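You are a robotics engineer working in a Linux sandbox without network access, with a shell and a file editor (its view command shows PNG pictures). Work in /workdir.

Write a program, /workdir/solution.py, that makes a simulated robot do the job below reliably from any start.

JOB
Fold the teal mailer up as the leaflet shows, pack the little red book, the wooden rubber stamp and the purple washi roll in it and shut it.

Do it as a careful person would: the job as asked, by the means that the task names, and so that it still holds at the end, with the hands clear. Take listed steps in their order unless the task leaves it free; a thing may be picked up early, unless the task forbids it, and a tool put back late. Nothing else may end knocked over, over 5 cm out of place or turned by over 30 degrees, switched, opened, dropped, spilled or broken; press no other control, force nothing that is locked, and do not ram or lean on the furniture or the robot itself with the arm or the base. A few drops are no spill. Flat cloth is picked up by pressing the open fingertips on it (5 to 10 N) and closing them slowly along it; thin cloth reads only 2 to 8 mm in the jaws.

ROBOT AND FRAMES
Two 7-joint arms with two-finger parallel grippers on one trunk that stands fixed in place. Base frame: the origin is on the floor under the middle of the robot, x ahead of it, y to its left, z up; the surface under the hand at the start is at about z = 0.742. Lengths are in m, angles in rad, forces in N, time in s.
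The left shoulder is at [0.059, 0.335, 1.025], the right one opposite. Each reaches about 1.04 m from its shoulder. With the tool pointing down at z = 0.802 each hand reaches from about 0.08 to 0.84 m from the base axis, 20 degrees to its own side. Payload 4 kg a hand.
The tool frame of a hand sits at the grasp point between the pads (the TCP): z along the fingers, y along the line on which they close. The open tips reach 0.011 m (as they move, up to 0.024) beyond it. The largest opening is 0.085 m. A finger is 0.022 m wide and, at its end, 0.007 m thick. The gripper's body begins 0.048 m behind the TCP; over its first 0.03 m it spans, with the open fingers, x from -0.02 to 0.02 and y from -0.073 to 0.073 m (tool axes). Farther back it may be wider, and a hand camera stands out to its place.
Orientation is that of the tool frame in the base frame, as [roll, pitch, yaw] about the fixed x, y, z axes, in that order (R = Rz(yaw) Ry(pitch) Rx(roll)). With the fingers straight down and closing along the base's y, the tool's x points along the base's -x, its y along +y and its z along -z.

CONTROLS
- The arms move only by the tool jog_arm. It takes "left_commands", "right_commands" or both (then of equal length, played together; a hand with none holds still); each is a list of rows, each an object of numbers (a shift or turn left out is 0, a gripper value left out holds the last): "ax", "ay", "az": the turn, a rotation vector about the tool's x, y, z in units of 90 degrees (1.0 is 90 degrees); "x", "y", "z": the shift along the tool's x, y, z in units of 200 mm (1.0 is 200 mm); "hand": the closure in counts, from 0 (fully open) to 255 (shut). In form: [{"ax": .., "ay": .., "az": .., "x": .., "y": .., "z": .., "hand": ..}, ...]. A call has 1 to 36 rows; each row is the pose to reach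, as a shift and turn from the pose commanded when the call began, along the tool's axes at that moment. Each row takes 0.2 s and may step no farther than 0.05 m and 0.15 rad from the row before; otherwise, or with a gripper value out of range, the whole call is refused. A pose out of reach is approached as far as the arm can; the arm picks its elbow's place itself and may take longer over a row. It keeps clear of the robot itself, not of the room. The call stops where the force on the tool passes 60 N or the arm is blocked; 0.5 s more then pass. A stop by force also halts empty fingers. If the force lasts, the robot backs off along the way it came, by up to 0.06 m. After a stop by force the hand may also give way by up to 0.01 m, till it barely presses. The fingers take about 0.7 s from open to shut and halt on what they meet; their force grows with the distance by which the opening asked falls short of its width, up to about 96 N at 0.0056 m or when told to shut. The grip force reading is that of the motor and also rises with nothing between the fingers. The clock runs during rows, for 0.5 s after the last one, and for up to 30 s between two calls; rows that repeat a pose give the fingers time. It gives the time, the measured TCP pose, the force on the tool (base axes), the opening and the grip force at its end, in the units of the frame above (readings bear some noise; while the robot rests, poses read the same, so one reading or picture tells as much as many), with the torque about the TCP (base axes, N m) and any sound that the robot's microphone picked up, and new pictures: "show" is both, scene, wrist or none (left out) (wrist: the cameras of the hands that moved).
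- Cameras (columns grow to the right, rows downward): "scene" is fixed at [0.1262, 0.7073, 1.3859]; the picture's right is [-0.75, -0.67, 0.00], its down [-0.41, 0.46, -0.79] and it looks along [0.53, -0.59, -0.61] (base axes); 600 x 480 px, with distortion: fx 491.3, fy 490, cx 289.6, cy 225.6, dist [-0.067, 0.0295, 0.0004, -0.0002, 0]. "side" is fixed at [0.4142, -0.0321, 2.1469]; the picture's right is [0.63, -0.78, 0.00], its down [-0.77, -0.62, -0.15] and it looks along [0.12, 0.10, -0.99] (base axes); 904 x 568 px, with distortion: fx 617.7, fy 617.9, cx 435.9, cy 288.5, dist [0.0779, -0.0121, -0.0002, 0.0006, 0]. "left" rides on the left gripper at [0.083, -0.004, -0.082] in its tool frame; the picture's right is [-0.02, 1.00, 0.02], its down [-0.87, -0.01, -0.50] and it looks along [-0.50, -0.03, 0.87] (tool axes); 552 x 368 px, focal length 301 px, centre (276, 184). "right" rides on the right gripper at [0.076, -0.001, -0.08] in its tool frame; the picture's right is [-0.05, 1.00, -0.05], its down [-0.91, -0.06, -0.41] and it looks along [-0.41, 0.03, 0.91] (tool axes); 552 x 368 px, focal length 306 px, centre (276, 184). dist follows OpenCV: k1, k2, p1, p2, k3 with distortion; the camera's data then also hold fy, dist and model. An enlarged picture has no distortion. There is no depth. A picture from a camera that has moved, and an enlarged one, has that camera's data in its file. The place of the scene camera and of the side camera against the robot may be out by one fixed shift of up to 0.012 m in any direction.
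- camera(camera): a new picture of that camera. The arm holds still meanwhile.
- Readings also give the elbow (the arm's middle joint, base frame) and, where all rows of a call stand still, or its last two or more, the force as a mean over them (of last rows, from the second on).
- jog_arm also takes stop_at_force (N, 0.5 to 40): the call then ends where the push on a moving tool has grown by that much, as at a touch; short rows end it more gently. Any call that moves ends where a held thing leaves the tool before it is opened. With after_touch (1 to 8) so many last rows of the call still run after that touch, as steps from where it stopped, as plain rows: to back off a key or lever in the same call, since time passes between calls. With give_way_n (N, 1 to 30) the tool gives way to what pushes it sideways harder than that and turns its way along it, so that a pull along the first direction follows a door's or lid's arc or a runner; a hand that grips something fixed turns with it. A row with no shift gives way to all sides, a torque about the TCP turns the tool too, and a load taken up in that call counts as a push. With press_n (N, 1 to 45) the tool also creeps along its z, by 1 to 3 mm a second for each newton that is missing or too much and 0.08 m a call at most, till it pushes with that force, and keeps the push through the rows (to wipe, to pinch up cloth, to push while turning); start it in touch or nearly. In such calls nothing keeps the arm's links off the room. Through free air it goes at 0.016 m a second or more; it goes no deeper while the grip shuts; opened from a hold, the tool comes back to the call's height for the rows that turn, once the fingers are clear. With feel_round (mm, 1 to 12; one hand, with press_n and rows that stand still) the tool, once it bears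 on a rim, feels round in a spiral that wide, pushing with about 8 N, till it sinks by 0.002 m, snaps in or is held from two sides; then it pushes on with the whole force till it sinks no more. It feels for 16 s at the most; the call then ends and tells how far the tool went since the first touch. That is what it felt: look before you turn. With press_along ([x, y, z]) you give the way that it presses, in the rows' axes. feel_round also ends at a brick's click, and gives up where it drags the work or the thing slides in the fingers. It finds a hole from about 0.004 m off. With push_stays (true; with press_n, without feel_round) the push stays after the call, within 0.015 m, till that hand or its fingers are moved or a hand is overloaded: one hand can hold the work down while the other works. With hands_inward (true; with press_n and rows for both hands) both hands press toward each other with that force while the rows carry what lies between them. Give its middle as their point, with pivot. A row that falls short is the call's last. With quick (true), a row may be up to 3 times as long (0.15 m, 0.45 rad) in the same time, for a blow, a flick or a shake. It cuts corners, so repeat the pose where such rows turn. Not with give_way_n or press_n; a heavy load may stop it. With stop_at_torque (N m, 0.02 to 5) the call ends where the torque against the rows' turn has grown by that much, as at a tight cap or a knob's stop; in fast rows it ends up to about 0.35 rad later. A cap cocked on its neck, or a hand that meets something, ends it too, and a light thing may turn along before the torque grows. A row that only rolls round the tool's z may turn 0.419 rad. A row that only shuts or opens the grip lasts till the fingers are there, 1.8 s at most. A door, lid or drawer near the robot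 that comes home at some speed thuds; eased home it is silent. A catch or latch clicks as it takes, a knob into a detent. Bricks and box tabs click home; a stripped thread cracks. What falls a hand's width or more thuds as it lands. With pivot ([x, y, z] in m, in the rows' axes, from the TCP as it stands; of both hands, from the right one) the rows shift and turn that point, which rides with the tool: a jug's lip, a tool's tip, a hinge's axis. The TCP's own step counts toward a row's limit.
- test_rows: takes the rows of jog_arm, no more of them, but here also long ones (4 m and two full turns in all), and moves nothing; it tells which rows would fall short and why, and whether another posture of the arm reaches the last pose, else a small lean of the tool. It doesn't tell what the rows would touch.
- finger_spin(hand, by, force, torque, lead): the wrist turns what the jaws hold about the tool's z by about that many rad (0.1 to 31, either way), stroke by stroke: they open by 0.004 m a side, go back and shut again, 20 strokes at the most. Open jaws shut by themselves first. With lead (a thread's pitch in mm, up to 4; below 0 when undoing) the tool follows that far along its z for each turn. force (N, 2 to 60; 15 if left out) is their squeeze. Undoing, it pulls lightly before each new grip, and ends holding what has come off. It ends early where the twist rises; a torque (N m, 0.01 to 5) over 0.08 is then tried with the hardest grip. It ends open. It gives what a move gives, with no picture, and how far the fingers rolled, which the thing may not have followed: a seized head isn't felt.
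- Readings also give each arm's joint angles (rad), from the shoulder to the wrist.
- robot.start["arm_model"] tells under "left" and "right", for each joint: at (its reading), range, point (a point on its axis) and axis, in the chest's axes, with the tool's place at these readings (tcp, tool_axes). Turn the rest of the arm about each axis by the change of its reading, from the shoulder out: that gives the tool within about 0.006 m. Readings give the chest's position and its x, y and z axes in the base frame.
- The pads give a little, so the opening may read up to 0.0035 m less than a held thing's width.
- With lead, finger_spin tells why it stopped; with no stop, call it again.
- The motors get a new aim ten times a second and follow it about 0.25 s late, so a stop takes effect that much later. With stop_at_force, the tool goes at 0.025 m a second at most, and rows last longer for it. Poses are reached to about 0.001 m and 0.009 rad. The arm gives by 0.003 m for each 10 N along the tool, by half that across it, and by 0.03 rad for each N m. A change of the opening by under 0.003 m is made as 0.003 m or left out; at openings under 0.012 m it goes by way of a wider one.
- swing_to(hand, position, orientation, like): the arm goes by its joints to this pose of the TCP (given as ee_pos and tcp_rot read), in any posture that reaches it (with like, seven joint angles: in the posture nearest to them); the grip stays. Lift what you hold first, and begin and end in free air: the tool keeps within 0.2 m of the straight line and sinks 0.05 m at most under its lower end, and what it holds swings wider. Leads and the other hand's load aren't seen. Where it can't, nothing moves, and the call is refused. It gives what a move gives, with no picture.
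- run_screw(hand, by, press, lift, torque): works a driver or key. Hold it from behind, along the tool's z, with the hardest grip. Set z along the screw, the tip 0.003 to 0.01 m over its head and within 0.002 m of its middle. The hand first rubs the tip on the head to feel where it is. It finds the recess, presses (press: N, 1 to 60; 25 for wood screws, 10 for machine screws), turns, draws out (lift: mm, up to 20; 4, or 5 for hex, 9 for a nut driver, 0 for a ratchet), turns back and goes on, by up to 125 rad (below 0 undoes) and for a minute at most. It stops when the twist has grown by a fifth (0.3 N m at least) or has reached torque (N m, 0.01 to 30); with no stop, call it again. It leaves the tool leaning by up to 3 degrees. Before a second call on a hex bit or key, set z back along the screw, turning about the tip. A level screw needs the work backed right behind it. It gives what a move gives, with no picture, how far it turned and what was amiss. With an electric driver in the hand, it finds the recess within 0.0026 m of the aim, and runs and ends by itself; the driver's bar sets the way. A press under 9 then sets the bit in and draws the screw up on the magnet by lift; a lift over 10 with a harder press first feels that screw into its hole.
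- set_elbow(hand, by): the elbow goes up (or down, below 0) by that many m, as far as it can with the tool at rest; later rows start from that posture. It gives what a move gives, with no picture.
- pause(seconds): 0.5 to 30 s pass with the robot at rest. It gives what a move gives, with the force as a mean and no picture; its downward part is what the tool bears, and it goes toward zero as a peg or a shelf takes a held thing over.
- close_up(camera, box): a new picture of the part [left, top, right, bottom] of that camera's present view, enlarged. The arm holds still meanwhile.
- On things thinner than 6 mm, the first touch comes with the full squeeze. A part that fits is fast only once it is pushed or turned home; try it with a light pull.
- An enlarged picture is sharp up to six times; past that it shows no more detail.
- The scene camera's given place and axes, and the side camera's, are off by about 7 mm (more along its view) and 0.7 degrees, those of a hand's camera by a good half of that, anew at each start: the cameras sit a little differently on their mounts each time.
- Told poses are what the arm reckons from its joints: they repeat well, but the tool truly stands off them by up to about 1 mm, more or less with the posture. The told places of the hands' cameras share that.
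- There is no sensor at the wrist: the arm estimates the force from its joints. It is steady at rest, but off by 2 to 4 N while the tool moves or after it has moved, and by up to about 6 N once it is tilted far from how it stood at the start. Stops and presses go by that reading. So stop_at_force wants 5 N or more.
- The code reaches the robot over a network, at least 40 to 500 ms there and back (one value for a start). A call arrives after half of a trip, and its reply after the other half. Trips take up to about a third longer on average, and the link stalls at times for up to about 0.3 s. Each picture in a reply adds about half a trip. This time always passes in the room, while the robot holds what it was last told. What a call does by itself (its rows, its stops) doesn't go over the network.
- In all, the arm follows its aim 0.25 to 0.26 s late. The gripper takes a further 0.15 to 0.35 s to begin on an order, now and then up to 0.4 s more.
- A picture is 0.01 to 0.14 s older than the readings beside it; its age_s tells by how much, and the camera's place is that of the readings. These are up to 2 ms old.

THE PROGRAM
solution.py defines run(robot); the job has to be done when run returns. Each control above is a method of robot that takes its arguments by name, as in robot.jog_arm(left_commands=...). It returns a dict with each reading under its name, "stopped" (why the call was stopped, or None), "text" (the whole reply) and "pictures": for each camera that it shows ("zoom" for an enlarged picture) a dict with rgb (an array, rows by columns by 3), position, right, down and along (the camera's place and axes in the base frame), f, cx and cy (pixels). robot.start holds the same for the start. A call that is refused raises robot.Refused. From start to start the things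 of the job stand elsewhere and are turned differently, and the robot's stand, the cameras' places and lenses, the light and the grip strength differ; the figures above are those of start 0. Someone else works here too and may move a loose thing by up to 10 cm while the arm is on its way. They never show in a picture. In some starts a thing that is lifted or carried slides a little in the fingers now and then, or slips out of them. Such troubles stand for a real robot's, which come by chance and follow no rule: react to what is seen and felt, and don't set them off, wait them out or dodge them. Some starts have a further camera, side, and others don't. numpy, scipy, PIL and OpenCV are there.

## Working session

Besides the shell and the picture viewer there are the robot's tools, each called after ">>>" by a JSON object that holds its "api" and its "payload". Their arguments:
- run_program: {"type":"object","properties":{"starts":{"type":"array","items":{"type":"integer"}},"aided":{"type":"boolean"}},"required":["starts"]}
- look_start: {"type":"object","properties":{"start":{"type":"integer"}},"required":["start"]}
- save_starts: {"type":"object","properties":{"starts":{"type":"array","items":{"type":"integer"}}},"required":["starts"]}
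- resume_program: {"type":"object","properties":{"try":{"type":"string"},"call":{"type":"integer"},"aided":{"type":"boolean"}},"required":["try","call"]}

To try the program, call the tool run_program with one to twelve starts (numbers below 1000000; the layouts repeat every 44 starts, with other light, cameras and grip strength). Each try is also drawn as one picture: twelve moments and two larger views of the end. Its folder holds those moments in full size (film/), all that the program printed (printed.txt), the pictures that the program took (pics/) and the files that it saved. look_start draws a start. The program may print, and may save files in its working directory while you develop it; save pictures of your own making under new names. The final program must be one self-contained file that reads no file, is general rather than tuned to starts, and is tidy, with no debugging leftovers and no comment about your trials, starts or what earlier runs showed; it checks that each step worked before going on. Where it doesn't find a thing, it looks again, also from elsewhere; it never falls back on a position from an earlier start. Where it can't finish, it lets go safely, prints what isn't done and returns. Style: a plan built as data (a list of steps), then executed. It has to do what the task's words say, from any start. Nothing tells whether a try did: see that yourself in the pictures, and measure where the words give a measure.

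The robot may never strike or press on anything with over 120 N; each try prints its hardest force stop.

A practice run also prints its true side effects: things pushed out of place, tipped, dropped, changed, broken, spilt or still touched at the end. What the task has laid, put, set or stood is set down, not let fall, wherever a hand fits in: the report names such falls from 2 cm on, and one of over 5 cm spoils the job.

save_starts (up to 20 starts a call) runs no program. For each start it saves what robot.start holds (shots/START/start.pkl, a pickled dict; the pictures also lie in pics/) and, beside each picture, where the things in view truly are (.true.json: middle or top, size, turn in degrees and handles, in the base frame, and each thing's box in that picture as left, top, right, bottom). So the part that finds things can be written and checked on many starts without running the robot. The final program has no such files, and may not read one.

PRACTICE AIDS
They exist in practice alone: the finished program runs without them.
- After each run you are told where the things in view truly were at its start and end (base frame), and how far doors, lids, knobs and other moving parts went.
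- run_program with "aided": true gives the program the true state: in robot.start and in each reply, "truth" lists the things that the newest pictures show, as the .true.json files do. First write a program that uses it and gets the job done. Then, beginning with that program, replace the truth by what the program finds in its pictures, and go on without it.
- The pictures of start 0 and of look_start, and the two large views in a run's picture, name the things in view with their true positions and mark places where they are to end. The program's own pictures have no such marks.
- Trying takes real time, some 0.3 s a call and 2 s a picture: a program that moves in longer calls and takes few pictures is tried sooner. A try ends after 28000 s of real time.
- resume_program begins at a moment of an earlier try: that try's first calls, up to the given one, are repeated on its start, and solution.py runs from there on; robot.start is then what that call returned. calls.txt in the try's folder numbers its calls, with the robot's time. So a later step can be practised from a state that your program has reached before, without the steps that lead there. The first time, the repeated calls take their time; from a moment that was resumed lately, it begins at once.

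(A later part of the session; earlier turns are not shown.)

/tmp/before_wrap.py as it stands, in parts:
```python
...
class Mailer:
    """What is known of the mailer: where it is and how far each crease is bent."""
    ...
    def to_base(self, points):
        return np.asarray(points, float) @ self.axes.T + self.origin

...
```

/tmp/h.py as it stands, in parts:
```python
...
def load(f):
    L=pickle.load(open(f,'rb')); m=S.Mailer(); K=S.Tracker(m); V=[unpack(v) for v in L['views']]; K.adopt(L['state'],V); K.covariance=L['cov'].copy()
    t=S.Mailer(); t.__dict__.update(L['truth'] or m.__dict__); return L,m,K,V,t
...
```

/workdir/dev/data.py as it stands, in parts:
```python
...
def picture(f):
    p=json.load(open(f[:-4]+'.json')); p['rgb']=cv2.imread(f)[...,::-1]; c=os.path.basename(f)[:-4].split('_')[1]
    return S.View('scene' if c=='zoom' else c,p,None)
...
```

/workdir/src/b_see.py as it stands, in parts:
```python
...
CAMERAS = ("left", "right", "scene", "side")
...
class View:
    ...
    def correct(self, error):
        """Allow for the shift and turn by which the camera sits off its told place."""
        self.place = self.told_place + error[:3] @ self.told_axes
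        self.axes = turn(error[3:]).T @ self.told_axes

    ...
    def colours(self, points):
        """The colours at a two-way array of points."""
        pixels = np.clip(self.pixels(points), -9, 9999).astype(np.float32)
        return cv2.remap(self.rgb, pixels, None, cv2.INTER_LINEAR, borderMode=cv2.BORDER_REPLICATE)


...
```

```bash
cd /workdir; dev/s 52 139 17 18; dev/s 52 114 24 24; cat runs/051_start139/printed.txt | cut -c1-300; ls runs/051_start139 runs/051_start139/pics | tail -30; cat dev/t6.py
```

```text
# 052_start139
== 17 change hands
187 376s go_freely lF(0 -6 8) R(-64.6 -40.9 45.4) e(0.0 1.0 0.3) F(0 0 1) w44.4
188 380s hold_front_wall lF(0 -3 7) R(-59.9 -41.7 45.6) e(-0.3 0.2 0.6) F(2 0 1) w2.7 g65 T(1.9 0.0 0.4)
189 383s hold_front_wall L(-60.5 41.5 44.4) e(-1.4 0.1 2.9) F(-3 -2 -2) w30.0
190 384s hold_front_wall R(-58.8 -40.6 45.6) e(0.8 1.2 4.6) F(0 -4 15) w2.7 g65 T(-1.1 0.0 -0.1)
193 LOOK(1 0 0) 0.97
== 18 raise the left outer wall
194 390s go_freely L(-21.3 267.3 30.5) e(-1.2 0.3 -0.5) F(0 -1 -2) w0.0 rF(2 1 8)
197 LOOK(0 1 0) 0.96 lbe=99
198 394s raise_side L(-20.8 241.9 6.0) e(-0.7 -0.2 -0.0) F(-1 1 -2) w0.0 R(-60.6 -50.0 51.8) e(-0.3 -0.1 0.6) F(0 1 1) w2.7 g65
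199 396s raise_side R(-59.7 -43.0 45.7) e(0.5 0.9 4.7) F(2 2 8) w2.7 g64
200 401s raise_side L(-21.0 140.4 120.6) e(-1.0 0.3 -0.1) F(-2 2 -4) w75.2 rF(3 2 9)
203 LOOK(0 -1 0) 0.97 lo=86 lt=5 li=5
# 052_start114
== 24 pack the washi roll
300 LOOK(1 2 0) 0.89 lid=8 flap=1 stamp(-20 -26 11 90)
301 524s pack_under_lid L(-19.9 91.1 105.2) e(0.1 0.1 0.2) F(-1 -1 0) w0.0
302 525s pack_under_lid L(-19.8 90.7 81.4) e(0.2 -0.2 1.3) F(-2 0 4) w0.0
303 526s press L(-19.6 90.9 80.2) e(0.3 0.0 3.8) F(-5 -1 8) w0.0
304 527s press L(-19.4 90.8 80.0) e(0.5 -0.1 5.4) F(-6 0 11) w0.0
305 528s go_freely lF(-5 0 11) R(-30.4 -264.0 109.7) e(-0.4 1.0 -0.2) F(0 0 0) w84.8
306 530s home_in lF(-5 0 11) R(-30.0 -264.2 112.2) e(-0.1 0.9 0.1) F(0 0 1) w70.0
307 532s go_freely lF(-4 -1 12) R(-170.3 -414.9 111.6) e(-0.5 0.6 -0.5) F(0 1 1) w70.0
308   FIND roll 0.84 (-168 -414 22 1) w49.7 ERR(1 0 -1 0 1) 
309 535s go_freely lF(-4 -1 11) R(-168.2 -414.3 42.4) e(-0.6 0.2 0.2) F(0 -1 1) w70.0
310   FIND roll 0.85 (-96 -445 22 1) w50.4 ERR(3 -1 -1 0 1) 
311 537s go_freely lF(-4 -1 12) R(-95.4 -444.4 111.9) e(0.1 0.3 -0.1) F(0 -0 0) w70.0
312   FIND roll 0.85 (-97 -445 22 1) w49.6 ERR(1 -1 -1 0 1) 
313 538s go_freely lF(-4 -1 11) R(-97.5 -443.8 42.5) e(-0.3 0.7 0.3) F(1 1 1) w70.0
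314   FIND roll 0.80 (-97 -445 22 1) w49.0 ERR(1 -1 -1 0 0) 
315 540s take lF(-4 -1 12) R(-97.3 -444.8 34.3) e(-0.2 0.1 0.2) F(0 0 1) w58.8
316 542s take lF(-4 -1 12) R(-97.4 -444.8 12.0) e(-0.3 0.1 -0.1) F(1 0 2) w58.8
317 544s take lF(-4 -1 12) R(-96.4 -444.7 9.7) e(0.4 0.4 -0.2) F(1 0 2) w48.0 g7
318 546s take lF(-4 -1 12) R(-96.5 -444.8 9.8) e(0.2 0.3 -0.1) F(1 0 2) w47.6 g30
320 548s take lF(-4 -1 12) R(-97.5 -444.7 41.9) e(-0.7 0.4 0.0) F(0 0 0) w47.6 g31
321 551s carry_in lF(-4 -1 12) R(-30.0 -264.6 49.0) e(0.1 0.3 0.3) F(0 1 0) w47.6 g30
322 554s carry_in lF(-3 -1 11) R(-15.3 -28.8 107.8) e(-0.1 0.2 0.1) F(0 -1 2) w47.6 g31
325 LOOK(0 -1 0) 0.94 rw=0 roll(-19 -28 113 14)
   SEAT 0.83 scale - 0 (-1.9 0.8 5.3) tilt 8
327 557s carry_in lF(-2 -2 12) R(29.0 -27.7 34.2) e(0.1 1.2 1.5) F(0 -1 1) w47.6 g30
328 559s set_down R(30.1 -27.2 23.8) e(1.2 1.8 14.1) F(0 1 1) w47.6 g31 J(0.7 1.3 -0.8 0.8 1.0 1.4 1.8)
   ! stopped in row 7 (right hand): the force on the tool changed by as much as was asked
329 562s set_down R(28.9 -28.5 24.0) e(-1.1 -1.4 -0.7) F(0 1 0) w52.8
330 563s carry_in R(28.1 -28.4 99.4) e(-1.9 -1.3 -0.3) F(-1 -1 0) w52.8
331 565s box_is_fuller R(-16.3 -1.4 103.8) e(-1.3 -1.4 -1.1) F(1 0 1) w84.8
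333 568s box_is_fuller R(-30.4 -265.9 108.1) e(-0.4 -0.9 -1.8) F(0 0 0) w84.8
   COVERED 7820 True
334 570s pack_under_lid L(-1.2 186.0 103.9) e(-1.1 0.1 -1.1) F(0 -1 0) w0.0
Could not raise the left outer wall: the left outer panel stands at -0 degrees.
Not done: raise the left outer wall; roll the left inner wall in; draw the box to the tray; let go of the front wall; pack the book; pack the stamp; pack the washi roll; take hold of the lid; fold the right wing in; change hands; fold the left wing in; fold the tuck flap in; change hands; tuck the f
211_zoom.json
211_zoom.png
212_left.json
212_left.png
213_right.json
213_right.png
221_zoom.json
221_zoom.png
222_left.json
222_left.png
223_right.json
223_right.png
228_zoom.json
228_zoom.png
229_left.json
229_left.png
230_right.json
230_right.png
233_zoom.json
233_zoom.png
234_left.json
234_left.png
235_right.json
235_right.png
239_zoom.json
239_zoom.png
240_left.json
240_left.png
241_right.json
241_right.png
# replay looks of steps a..b with other worked creases: t6.py 'glob' a b name,name
import sys; sys.path.insert(0,'dev'); from data import *
a,b=int(sys.argv[2]),int(sys.argv[3]); worked=[w for w in sys.argv[4].split(',') if w]
def load(f):
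    L=pickle.load(open(f,'rb')); m=S.Mailer(); K=S.Tracker(m); V=[unpack(v) for v in L['views']]; K.adopt(L['state'],V); K.covariance=L['cov'].copy()
    t=S.Mailer(); t.__dict__.update(L['truth'] or m.__dict__); return L,m,K,V,t
for d in sorted(glob.glob('runs/'+sys.argv[1])):
    cur=0; o=[]
    for l in open(d+'/log.txt'):
        if l.startswith('== '): cur=int(l.split()[1])
        elif 'LOOK' in l and a<=cur<=b and ('W' not in os.environ or pickle.load(open(f'{d}/look_{int(l.split()[0]):03d}.pkl','rb'))['worked']):
            c=int(l.split()[0]); L,m,K,V,t=load(f'{d}/look_{c:03d}.pkl'); m.bend.update(eval('dict('+(sys.argv[5] if len(sys.argv)>5 else '')+')')); [K.may_have_bent(n,0) for n in os.environ.get('LOCK','').split(',') if n]; sh=K.follow(V,worked or L['worked'])
            e=np.r_[t.from_base(m.origin)[:2],m.yaw-t.yaw]
            o.append(' '.join(f"{m.bend[n]:.0f}[{t.bend[n]:.0f}]" for n in worked or L['worked'])+(f' E{np.abs(e).max():.0f}' if np.abs(e).max()>2 else '')+f' {sh:.2f}')
    print(d[5:],' | '.join(o),flush=True)
```

```bash
cd /workdir; tail -32 runs/051_start139/calls.txt | cut -c1-200; dev/s 52 69 3 4; python3 - <<'E'
from PIL import Image
d='/workdir/runs/051_start139/pics/'
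fs=['233_zoom','234_left','235_right','239_zoom','240_left','241_right']
W=Image.new('RGB',(552*3,368*2))
for i,f in enumerate(fs):
    W.paste(Image.open(d+f+'.png').convert('RGB').resize((552,368)),((i%3)*552,(i//3)*368))
W.save('/tmp/a.png')
E
```

```text
178 360.0 s camera
179 360.3 s camera
180 363.5 s jog_arm
181 366.3 s jog_arm
182 367.4 s jog_arm
183 369.1 s jog_arm
184 371.4 s jog_arm
185 374.2 s jog_arm
186 374.4 s close_up
187 374.8 s camera
188 375.1 s camera
189 380.2 s jog_arm
190 384.4 s jog_arm
191 387.4 s jog_arm
192 388.4 s jog_arm
193 388.6 s close_up
194 389.0 s camera
195 389.3 s camera
196 394.7 s jog_arm
197 394.9 s close_up
198 395.2 s camera
199 395.6 s camera
200 398.7 s jog_arm
201 400.2 s jog_arm
202 405.1 s jog_arm
203 405.3 s close_up
204 405.7 s camera
205 406.0 s camera
206 408.7 s jog_arm
207 415.0 s jog_arm
208 417.4 s jog_arm
209 423.7 s jog_arm
# 052_start69
== 3 measure where the blank lies
1 9s go_freely L(-30.1 104.9 190.2) e(-0.2 -0.1 0.2) F(0 1 0) w85.2 R(-30.2 -184.6 189.5) e(-0.2 0.4 -0.5) F(0 1 0) w85.2
4 LOOK(2 2 0) 1.00 zerr1.0
5 16s go_freely L(59.8 105.0 89.6) e(-0.2 -0.0 -0.4) F(-1 1 0) w85.2 R(60.2 -184.7 89.9) e(0.3 0.4 -0.1) F(-1 0 1) w85.2
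8 LOOK(0 0 0) 0.97
9 20s survey L(35.2 70.6 15.7) e(0.1 0.5 -0.3) F(0 0 -1) w0.0 R(-35.0 -169.5 16.4) e(-0.1 0.6 0.4) F(-1 0 1) w0.0
10 21s survey L(36.0 70.3 2.2) e(0.9 0.3 3.2) F(-2 1 7) w0.0 R(-34.4 -169.4 1.9) e(0.6 0.6 2.9) F(-2 0 6) w0.0
11 22s press L(36.2 70.3 2.0) e(1.1 0.3 5.6) F(-3 0 14) w0.0
12 23s press lF(-2 0 14) R(-34.3 -169.3 1.8) e(0.6 0.7 6.0) F(-2 -1 11) w0.0
13 25s survey L(35.0 70.1 56.6) e(-0.1 0.1 0.2) F(0 -0 -2) w0.0 R(-35.4 -169.3 56.1) e(-0.4 0.7 0.3) F(0 1 1) w0.0
== 4 turn the blank to face the robot
14 27s go_freely L(78.3 164.4 17.7) e(0.3 0.3 0.2) F(1 1 0) w0.0 R(77.4 -163.5 17.2) e(-0.6 0.5 -0.3) F(0 1 0) w0.0
15 32s square_up L(29.6 151.0 52.7) e(0.0 0.4 0.2) F(0 1 -2) w0.0 R(70.4 -173.9 53.0) e(-0.4 0.7 0.4) F(0 -0 0) w0.0
18 LOOK(1 4 0) 1.00 zerr-0.5
```

View /tmp/a.png

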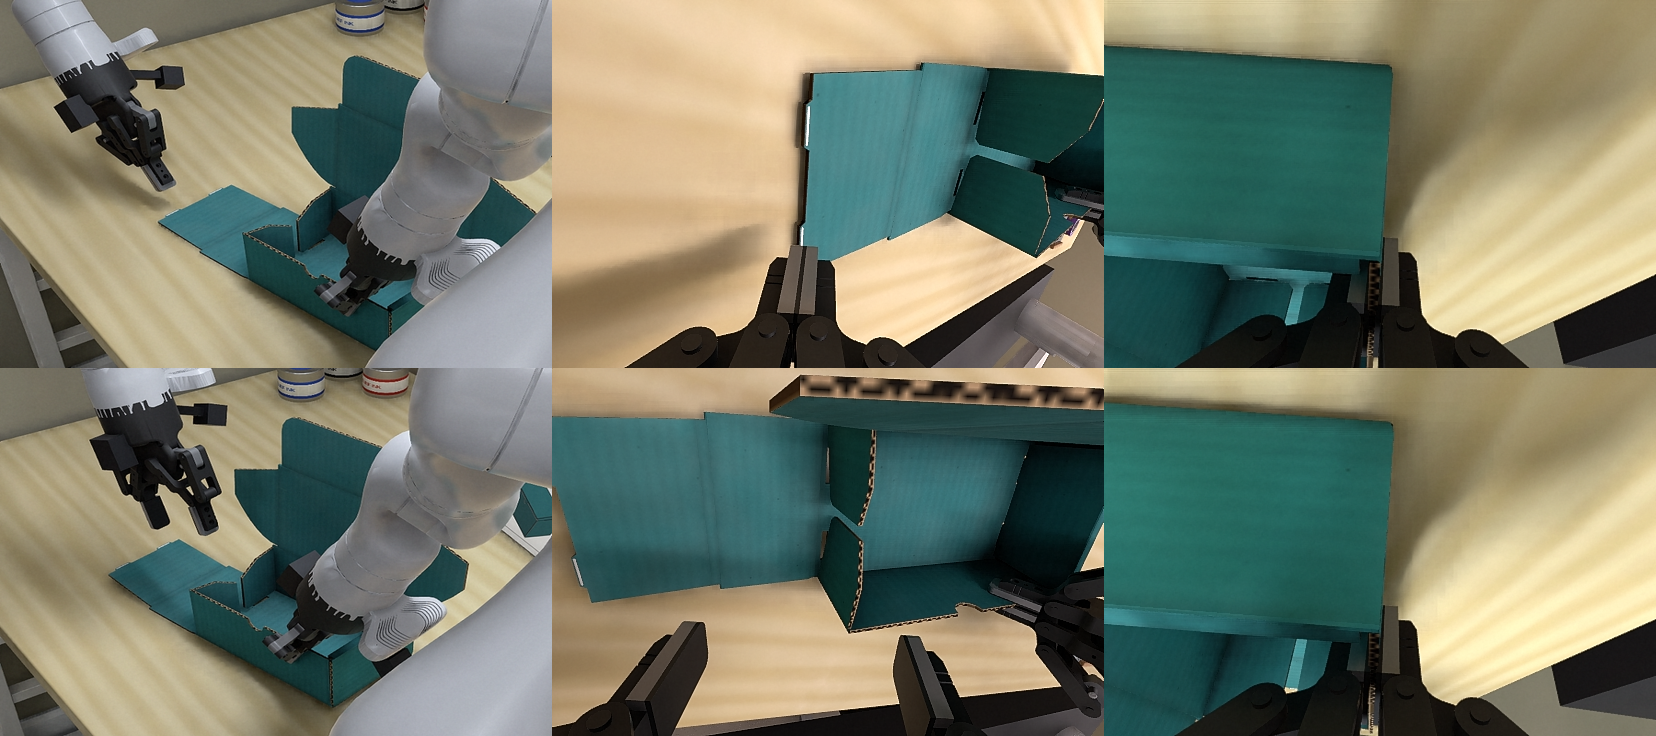

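```bash
cd /workdir; dev/v 52:69:23
```

```text
(no output)
```

View /tmp/a.png

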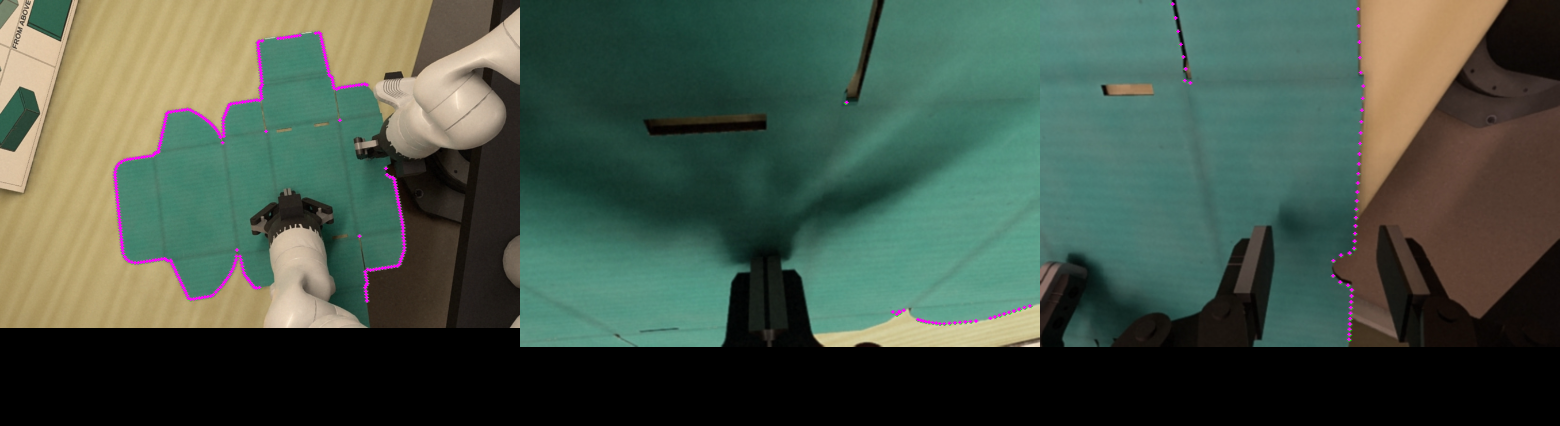

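```bash
cd /workdir; ls shots | tr '\n' ' '; cat dev/data.py | head -40; cat dev/trays.py; python3 -c "
import json,glob
f=glob.glob('shots/0/pics/*scene.true.json')[0]
d=json.load(open(f))
for t in (d if isinstance(d,list) else d['things']): print(t['name'],t.get('centre'),t.get('size'),t.get('yaw'))
" | grep -v 'teal mailer '
```

```text
0 1 10 11 12 13 14 15 16 17 18 19 2 3 4 5 6 7 8 9 """labelled looks of earlier runs"""
import sys,glob,os,re,json,pickle,types,numpy as np,cv2
np.set_printoptions(precision=1,suppress=True,linewidth=200)
S=types.ModuleType('S'); exec(compile('\n'.join(open(f).read() for f in sorted(glob.glob('/workdir/src/*.py'))),'src','exec'),S.__dict__)
def picture(f):
    p=json.load(open(f[:-4]+'.json')); p['rgb']=cv2.imread(f)[...,::-1]; c=os.path.basename(f)[:-4].split('_')[1]
    return S.View('scene' if c=='zoom' else c,p,None)
def elbow(hand,pose):
    s=S.SIDE[hand]; sh=np.array([59,335*s,1025.]); w=pose.tcp-pose.rotation[:,2]*310; d=np.linalg.norm(w-sh); n=(w-sh)/d; L1,L2=421,314
    a=(L1**2-L2**2+d*d)/(2*d); h=np.sqrt(max(L1**2-a*a,0)); u=np.array([0,0.4*s,1]); u=u-n*(u@n); u/=np.linalg.norm(u); return sh+a*n+h*u
def looks(run,start):
    d=f'/workdir/runs/{run:03d}_start{start}'; calls=[l for l in open(d+'/calls.txt') if re.match(r'\s*\d+',l)]
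    ispic=[('camera' in l or 'close_up' in l) for l in calls]; allp=sorted(glob.glob(d+'/pics/*.png')); pics=[f for f in allp if not os.path.basename(f).startswith('000')]
    step={}; cur=0; fn=''
    for l in open(d+'/log.txt'):
        if l.startswith('== '): cur=int(l.split()[1])
        elif 'LOOK' in l: step[int(l.split()[0])]=(cur,fn)
        elif re.match(r'\d+ \d+s',l): fn=l.split()[2]
    for f in sorted(glob.glob(d+'/look_*.pkl')):
        c=int(f[-7:-4]); L=pickle.load(open(f,'rb')); n=sum(ispic[:c]); k=0
        while c and ispic[c-1-k]: k+=1
        L['files']=pics[n-k:n][:3] if c else [f for f in allp if os.path.basename(f).startswith('000') and 'side' not in f]
        L['call']=c; L['step']=step.get(c); L['poses']={h:S.Pose(*p) for h,p in L['poses'].items()}
        L['shape']=np.vstack([S.arm_shape(h,p,elbow(h,p)) for h,p in L['poses'].items()]); yield L
def short(n): return ''.join(w[0] for w in n.split()) if ' ' in n else n
def draw(views,mailer,shape,w=780):
    out=[]
    for v in views:
        k=w/v.size[0]; im=cv2.resize(v.rgb.astype(np.uint8)[...,::-1],None,fx=k,fy=k); pa,P,A=S.Solid(mailer).edges(v,np.ones(len(S.RIM_PANEL),bool),shape); o=S.edge_offsets(v,P,A,2.5)
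        for p,x in zip(v.pixels(P),o): cv2.circle(im,tuple(np.int32((p+.5)*k*8)),12,(0,255,0) if abs(x)<1 else (0,255,255) if x==x else (0,0,255),-1,cv2.LINE_AA,3)
        out.append(cv2.copyMakeBorder(im,0,int(w*.8)+1-im.shape[0],0,0,0))
    return out
NAMES={'book':'little red book','stamp':'wooden rubber stamp','roll':'purple washi roll'}
def shot(i):
    s=pickle.load(open(f'/workdir/shots/{i}/start.pkl','rb'))
    T={t['name']:t for f in glob.glob(f'/workdir/shots/{i}/pics/*.true.json') for t in (lambda j:j if isinstance(j,list) else j['things'])(json.load(open(f)))}
    return s,T
def unpack(d):
    v=S.View.__new__(S.View); v.__dict__.update(d); v.rgb=cv2.imdecode(d['rgb'],1).astype(np.float32); return v
import pickle,numpy as np,cv2,json,glob
out=[]
for i in range(20):
    s=pickle.load(open(f'shots/{i}/start.pkl','rb')); p=s['pictures']['right']
    T={t['name']:t for f in glob.glob(f'shots/{i}/pics/*.true.json') for t in (lambda j:j if isinstance(j,list) else j['things'])(json.load(open(f)))}
    c=np.mean([T[n]['centre'] for n in ("little red book", "wooden rubber stamp", "purple washi roll")],axis=0)
    im=cv2.resize(p['rgb'],(330,220),interpolation=cv2.INTER_AREA)[...,::-1].copy(); cv2.putText(im,str(i),(4,16),0,.6,(0,0,255),2); out.append(im)
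    print(i,[ (np.round(np.array(T[n]['centre'][:2])*1000).astype(int).tolist(),int(T[n]['yaw'])) for n in ("little red book", "wooden rubber stamp", "purple washi roll")],[(k,t['centre'][:2],t['size'],t['yaw']) for k,t in T.items() if 'board' in k])
    if i<3: print([k for k in T if 'mailer' not in k])
cv2.imwrite('/tmp/a.png',np.vstack([np.hstack(out[r*5:r*5+5]) for r in range(4)]))
little red book [0.691, -0.164, 0.755] [0.074, 0.054, 0.015] -112.0
wooden rubber stamp [0.609, -0.157, 0.756] [0.048, 0.042, 0.017] -76.0
purple washi roll [0.526, -0.159, 0.755] [0.052, 0.052, 0.015] 110.0
```

```bash
cd /workdir; cat > dev/edge.py <<'E'
import sys; sys.path.insert(0,'dev'); from data import *
out=[]; seen=set()
for d in sorted(glob.glob('runs/*_start*'),reverse=True):
    st=int(d.split('start')[1])
    if st in seen or not os.path.exists(d+'/state_04.pkl') or not os.path.exists(d+'/state_05.pkl') or not os.path.exists(d+'/pics/000_scene.png'): continue
    a,b=(pickle.load(open(f'{d}/state_0{i}.pkl','rb')) for i in (4,5))
    if not a['things']: continue
    seen.add(st)
    cam='side' if os.path.exists(d+'/pics/000_side.png') else 'scene'
    v=picture(f'{d}/pics/000_{cam}.png'); v.correct(b['errors'][S.CAMERAS.index(cam)])
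    z=b['mailer']['origin'][2]; xs=np.arange(150,420,1.); ys=np.arange(-100,500,3.)
    g=np.stack([*np.meshgrid(xs,ys),np.full((len(ys),len(xs)),z)],-1); im=v.colours(g)
    prof=np.median(np.linalg.norm(im[:,4:]-im[:,:-4],axis=2),axis=0); e=xs[2:-2][prof.argmax()]
    m=S.Mailer(); m.__dict__.update(a['mailer']); low=m.to_base(S.RIM_POINT)[:,0].min()
    m2=S.Mailer(); m2.__dict__.update(b['mailer'])
    row=np.array([t[0][:2] for t in a['things'].values()])
    print(st,st%44,cam,'edge',e,f'start x {m.origin[0]:.0f} yaw {m.yaw:.0f} low {low:.0f} tray {row.mean(0)[0]:.0f} | after {m2.origin[0]:.0f} yaw {m2.yaw:.0f} pad-edge {m2.to_base((-132,-41,0))[0]-e:.0f}')
E
python3 dev/edge.py | sort -k2,2n
```

```text
0 0 side edge 173.0 start x 490 yaw 8 low 346 tray 607 | after 469 yaw 19 pad-edge 185
44 0 side edge 186.0 start x 489 yaw 8 low 345 tray 605 | after 468 yaw 19 pad-edge 171
1 1 side edge 162.0 start x 359 yaw -4 low 222 tray 530 | after 423 yaw 20 pad-edge 150
45 1 side edge 173.0 start x 361 yaw -4 low 223 tray 531 | after 425 yaw 20 pad-edge 142
2 2 side edge 163.0 start x 419 yaw 43 low 212 tray 567 | after 418 yaw 21 pad-edge 147
46 2 side edge 176.0 start x 419 yaw 43 low 211 tray 567 | after 423 yaw 20 pad-edge 138
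3 3 side edge 266.0 start x 447 yaw -26 low 277 tray 481 | after 423 yaw 19 pad-edge 45
47 3 side edge 267.0 start x 447 yaw -26 low 278 tray 485 | after 425 yaw 19 pad-edge 47
4 4 side edge 166.0 start x 498 yaw -26 low 328 tray 446 | after 425 yaw 19 pad-edge 148
48 4 side edge 182.0 start x 499 yaw -26 low 330 tray 444 | after 427 yaw 19 pad-edge 133
5 5 side edge 247.0 start x 393 yaw -20 low 230 tray 437 | after 423 yaw 19 pad-edge 65
50 6 side edge 165.0 start x 488 yaw -1 low 355 tray 562 | after 468 yaw 19 pad-edge 191
6 6 side edge 160.0 start x 487 yaw -0 low 355 tray 560 | after 467 yaw 19 pad-edge 196
139 7 side edge 172.0 start x 412 yaw 13 low 259 tray 436 | after 424 yaw 20 pad-edge 142
51 7 side edge 165.0 start x 412 yaw 13 low 259 tray 431 | after 425 yaw 20 pad-edge 149
7 7 side edge 166.0 start x 411 yaw 13 low 259 tray 431 | after 426 yaw 20 pad-edge 149
52 8 side edge 175.0 start x 394 yaw 9 low 248 tray 549 | after 424 yaw 20 pad-edge 139
8 8 side edge 163.0 start x 394 yaw 9 low 247 tray 548 | after 426 yaw 20 pad-edge 152
53 9 side edge 168.0 start x 420 yaw 29 low 247 tray 450 | after 422 yaw 21 pad-edge 145
9 9 side edge 170.0 start x 420 yaw 29 low 247 tray 451 | after 424 yaw 20 pad-edge 144
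10 10 side edge 162.0 start x 549 yaw -30 low 375 tray 523 | after 449 yaw 19 pad-edge 176
11 11 side edge 164.0 start x 436 yaw 32 low 260 tray 456 | after 424 yaw 20 pad-edge 151
55 11 side edge 161.0 start x 436 yaw 32 low 260 tray 456 | after 424 yaw 20 pad-edge 153
12 12 side edge 350.0 start x 500 yaw 36 low 311 tray 467 | after 429 yaw 20 pad-edge -31
56 12 side edge 179.0 start x 498 yaw 36 low 308 tray 476 | after 426 yaw 20 pad-edge 137
13 13 side edge 200.0 start x 490 yaw -4 low 352 tray 538 | after 465 yaw 19 pad-edge 154
57 13 side edge 169.0 start x 490 yaw -4 low 352 tray 542 | after 468 yaw 19 pad-edge 188
14 14 side edge 169.0 start x 503 yaw 15 low 346 tray 507 | after 441 yaw 20 pad-edge 162
58 14 side edge 327.0 start x 502 yaw 15 low 346 tray 509 | after 437 yaw 20 pad-edge 1
15 15 side edge 220.0 start x 432 yaw -23 low 265 tray 405 | after 426 yaw 19 pad-edge 95
59 15 side edge 221.0 start x 433 yaw -24 low 265 tray 405 | after 426 yaw 19 pad-edge 94
16 16 side edge 162.0 start x 496 yaw -5 low 356 tray 569 | after 476 yaw 19 pad-edge 203
60 16 side edge 176.0 start x 495 yaw -5 low 355 tray 566 | after 475 yaw 19 pad-edge 188
17 17 side edge 229.0 start x 342 yaw -9 low 196 tray 409 | after 422 yaw 20 pad-edge 83
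61 17 side edge 229.0 start x 341 yaw -8 low 196 tray 409 | after 423 yaw 20 pad-edge 83
18 18 side edge 164.0 start x 576 yaw -24 low 408 tray 583 | after 509 yaw 19 pad-edge 234
62 18 side edge 184.0 start x 576 yaw -24 low 409 tray 590 | after 517 yaw 20 pad-edge 222
19 19 side edge 184.0 start x 447 yaw -11 low 297 tray 436 | after 426 yaw 20 pad-edge 132
63 19 side edge 180.0 start x 446 yaw -11 low 297 tray 436 | after 426 yaw 19 pad-edge 135
20 20 side edge 163.0 start x 413 yaw 16 low 255 tray 462 | after 424 yaw 20 pad-edge 150
64 20 side edge 162.0 start x 413 yaw 16 low 256 tray 459 | after 424 yaw 20 pad-edge 152
21 21 side edge 180.0 start x 491 yaw 5 low 351 tray 555 | after 470 yaw 19 pad-edge 179
22 22 side edge 230.0 start x 348 yaw 10 low 200 tray 435 | after 422 yaw 20 pad-edge 81
66 22 side edge 230.0 start x 348 yaw 10 low 200 tray 434 | after 422 yaw 20 pad-edge 82
23 23 side edge 164.0 start x 310 yaw 3 low 173 tray 452 | after 424 yaw 20 pad-edge 149
67 23 side edge 164.0 start x 311 yaw 2 low 175 tray 456 | after 426 yaw 20 pad-edge 152
24 24 side edge 205.0 start x 406 yaw 32 low 229 tray 455 | after 423 yaw 21 pad-edge 109
69 25 side edge 178.0 start x 446 yaw 13 low 294 tray 501 | after 424 yaw 20 pad-edge 136
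114 26 side edge 162.0 start x 412 yaw -37 low 221 tray 390 | after 425 yaw 19 pad-edge 152
26 26 side edge 169.0 start x 413 yaw -37 low 222 tray 393 | after 425 yaw 19 pad-edge 145
70 26 side edge 167.0 start x 413 yaw -37 low 221 tray 393 | after 426 yaw 19 pad-edge 148
33 33 side edge 212.0 start x 356 yaw 16 low 200 tray 338 | after 422 yaw 20 pad-edge 100
77 33 side edge 212.0 start x 357 yaw 16 low 200 tray 346 | after 423 yaw 20 pad-edge 101
```

```bash
cd /workdir; cat > dev/edge.py <<'E'
import sys; sys.path.insert(0,'dev'); from data import *
out={}; seen=set()
for d in sorted(glob.glob('runs/*_start*'),reverse=True):
    st=int(d.split('start')[1])
    if st%44 in seen or not os.path.exists(d+'/state_04.pkl') or not os.path.exists(d+'/state_05.pkl') or not os.path.exists(d+'/pics/000_side.png'): continue
    a,b=(pickle.load(open(f'{d}/state_0{i}.pkl','rb')) for i in (4,5))
    if not a['things']: continue
    seen.add(st%44); cam='side'
    v=picture(f'{d}/pics/000_{cam}.png'); v.correct(b['errors'][S.CAMERAS.index(cam)])
    z=b['mailer']['origin'][2]; xs=np.arange(100,500,2.); ys=np.arange(-300,600,6.)
    g=np.stack([*np.meshgrid(xs,ys),np.full((len(ys),len(xs)),z)],-1); im=np.ascontiguousarray(v.colours(g).astype(np.uint8)[...,::-1])
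    m=S.Mailer(); m.__dict__.update(a['mailer']); low=m.to_base(S.RIM_POINT)[:,0].min()
    m2=S.Mailer(); m2.__dict__.update(b['mailer']); p=m2.to_base((-132,-41,0))
    cv2.circle(im,(int((p[0]-100)/2),int((p[1]+300)/6)),2,(0,0,255),-1); cv2.line(im,(int((p[0]-100)/2),0),(int((p[0]-100)/2),149),(0,0,255),1); cv2.putText(im,str(st),(160,14),0,.5,(255,0,0),2)
    out[st%44]=im
o=[out[k] for k in sorted(out)]; o+=[o[0]*0]*(-len(o)%7)
cv2.imwrite('/tmp/a.png',np.vstack([np.hstack(o[i:i+7]) for i in range(0,len(o),7)]))
E
python3 dev/edge.py
```

```text
(no output)
```

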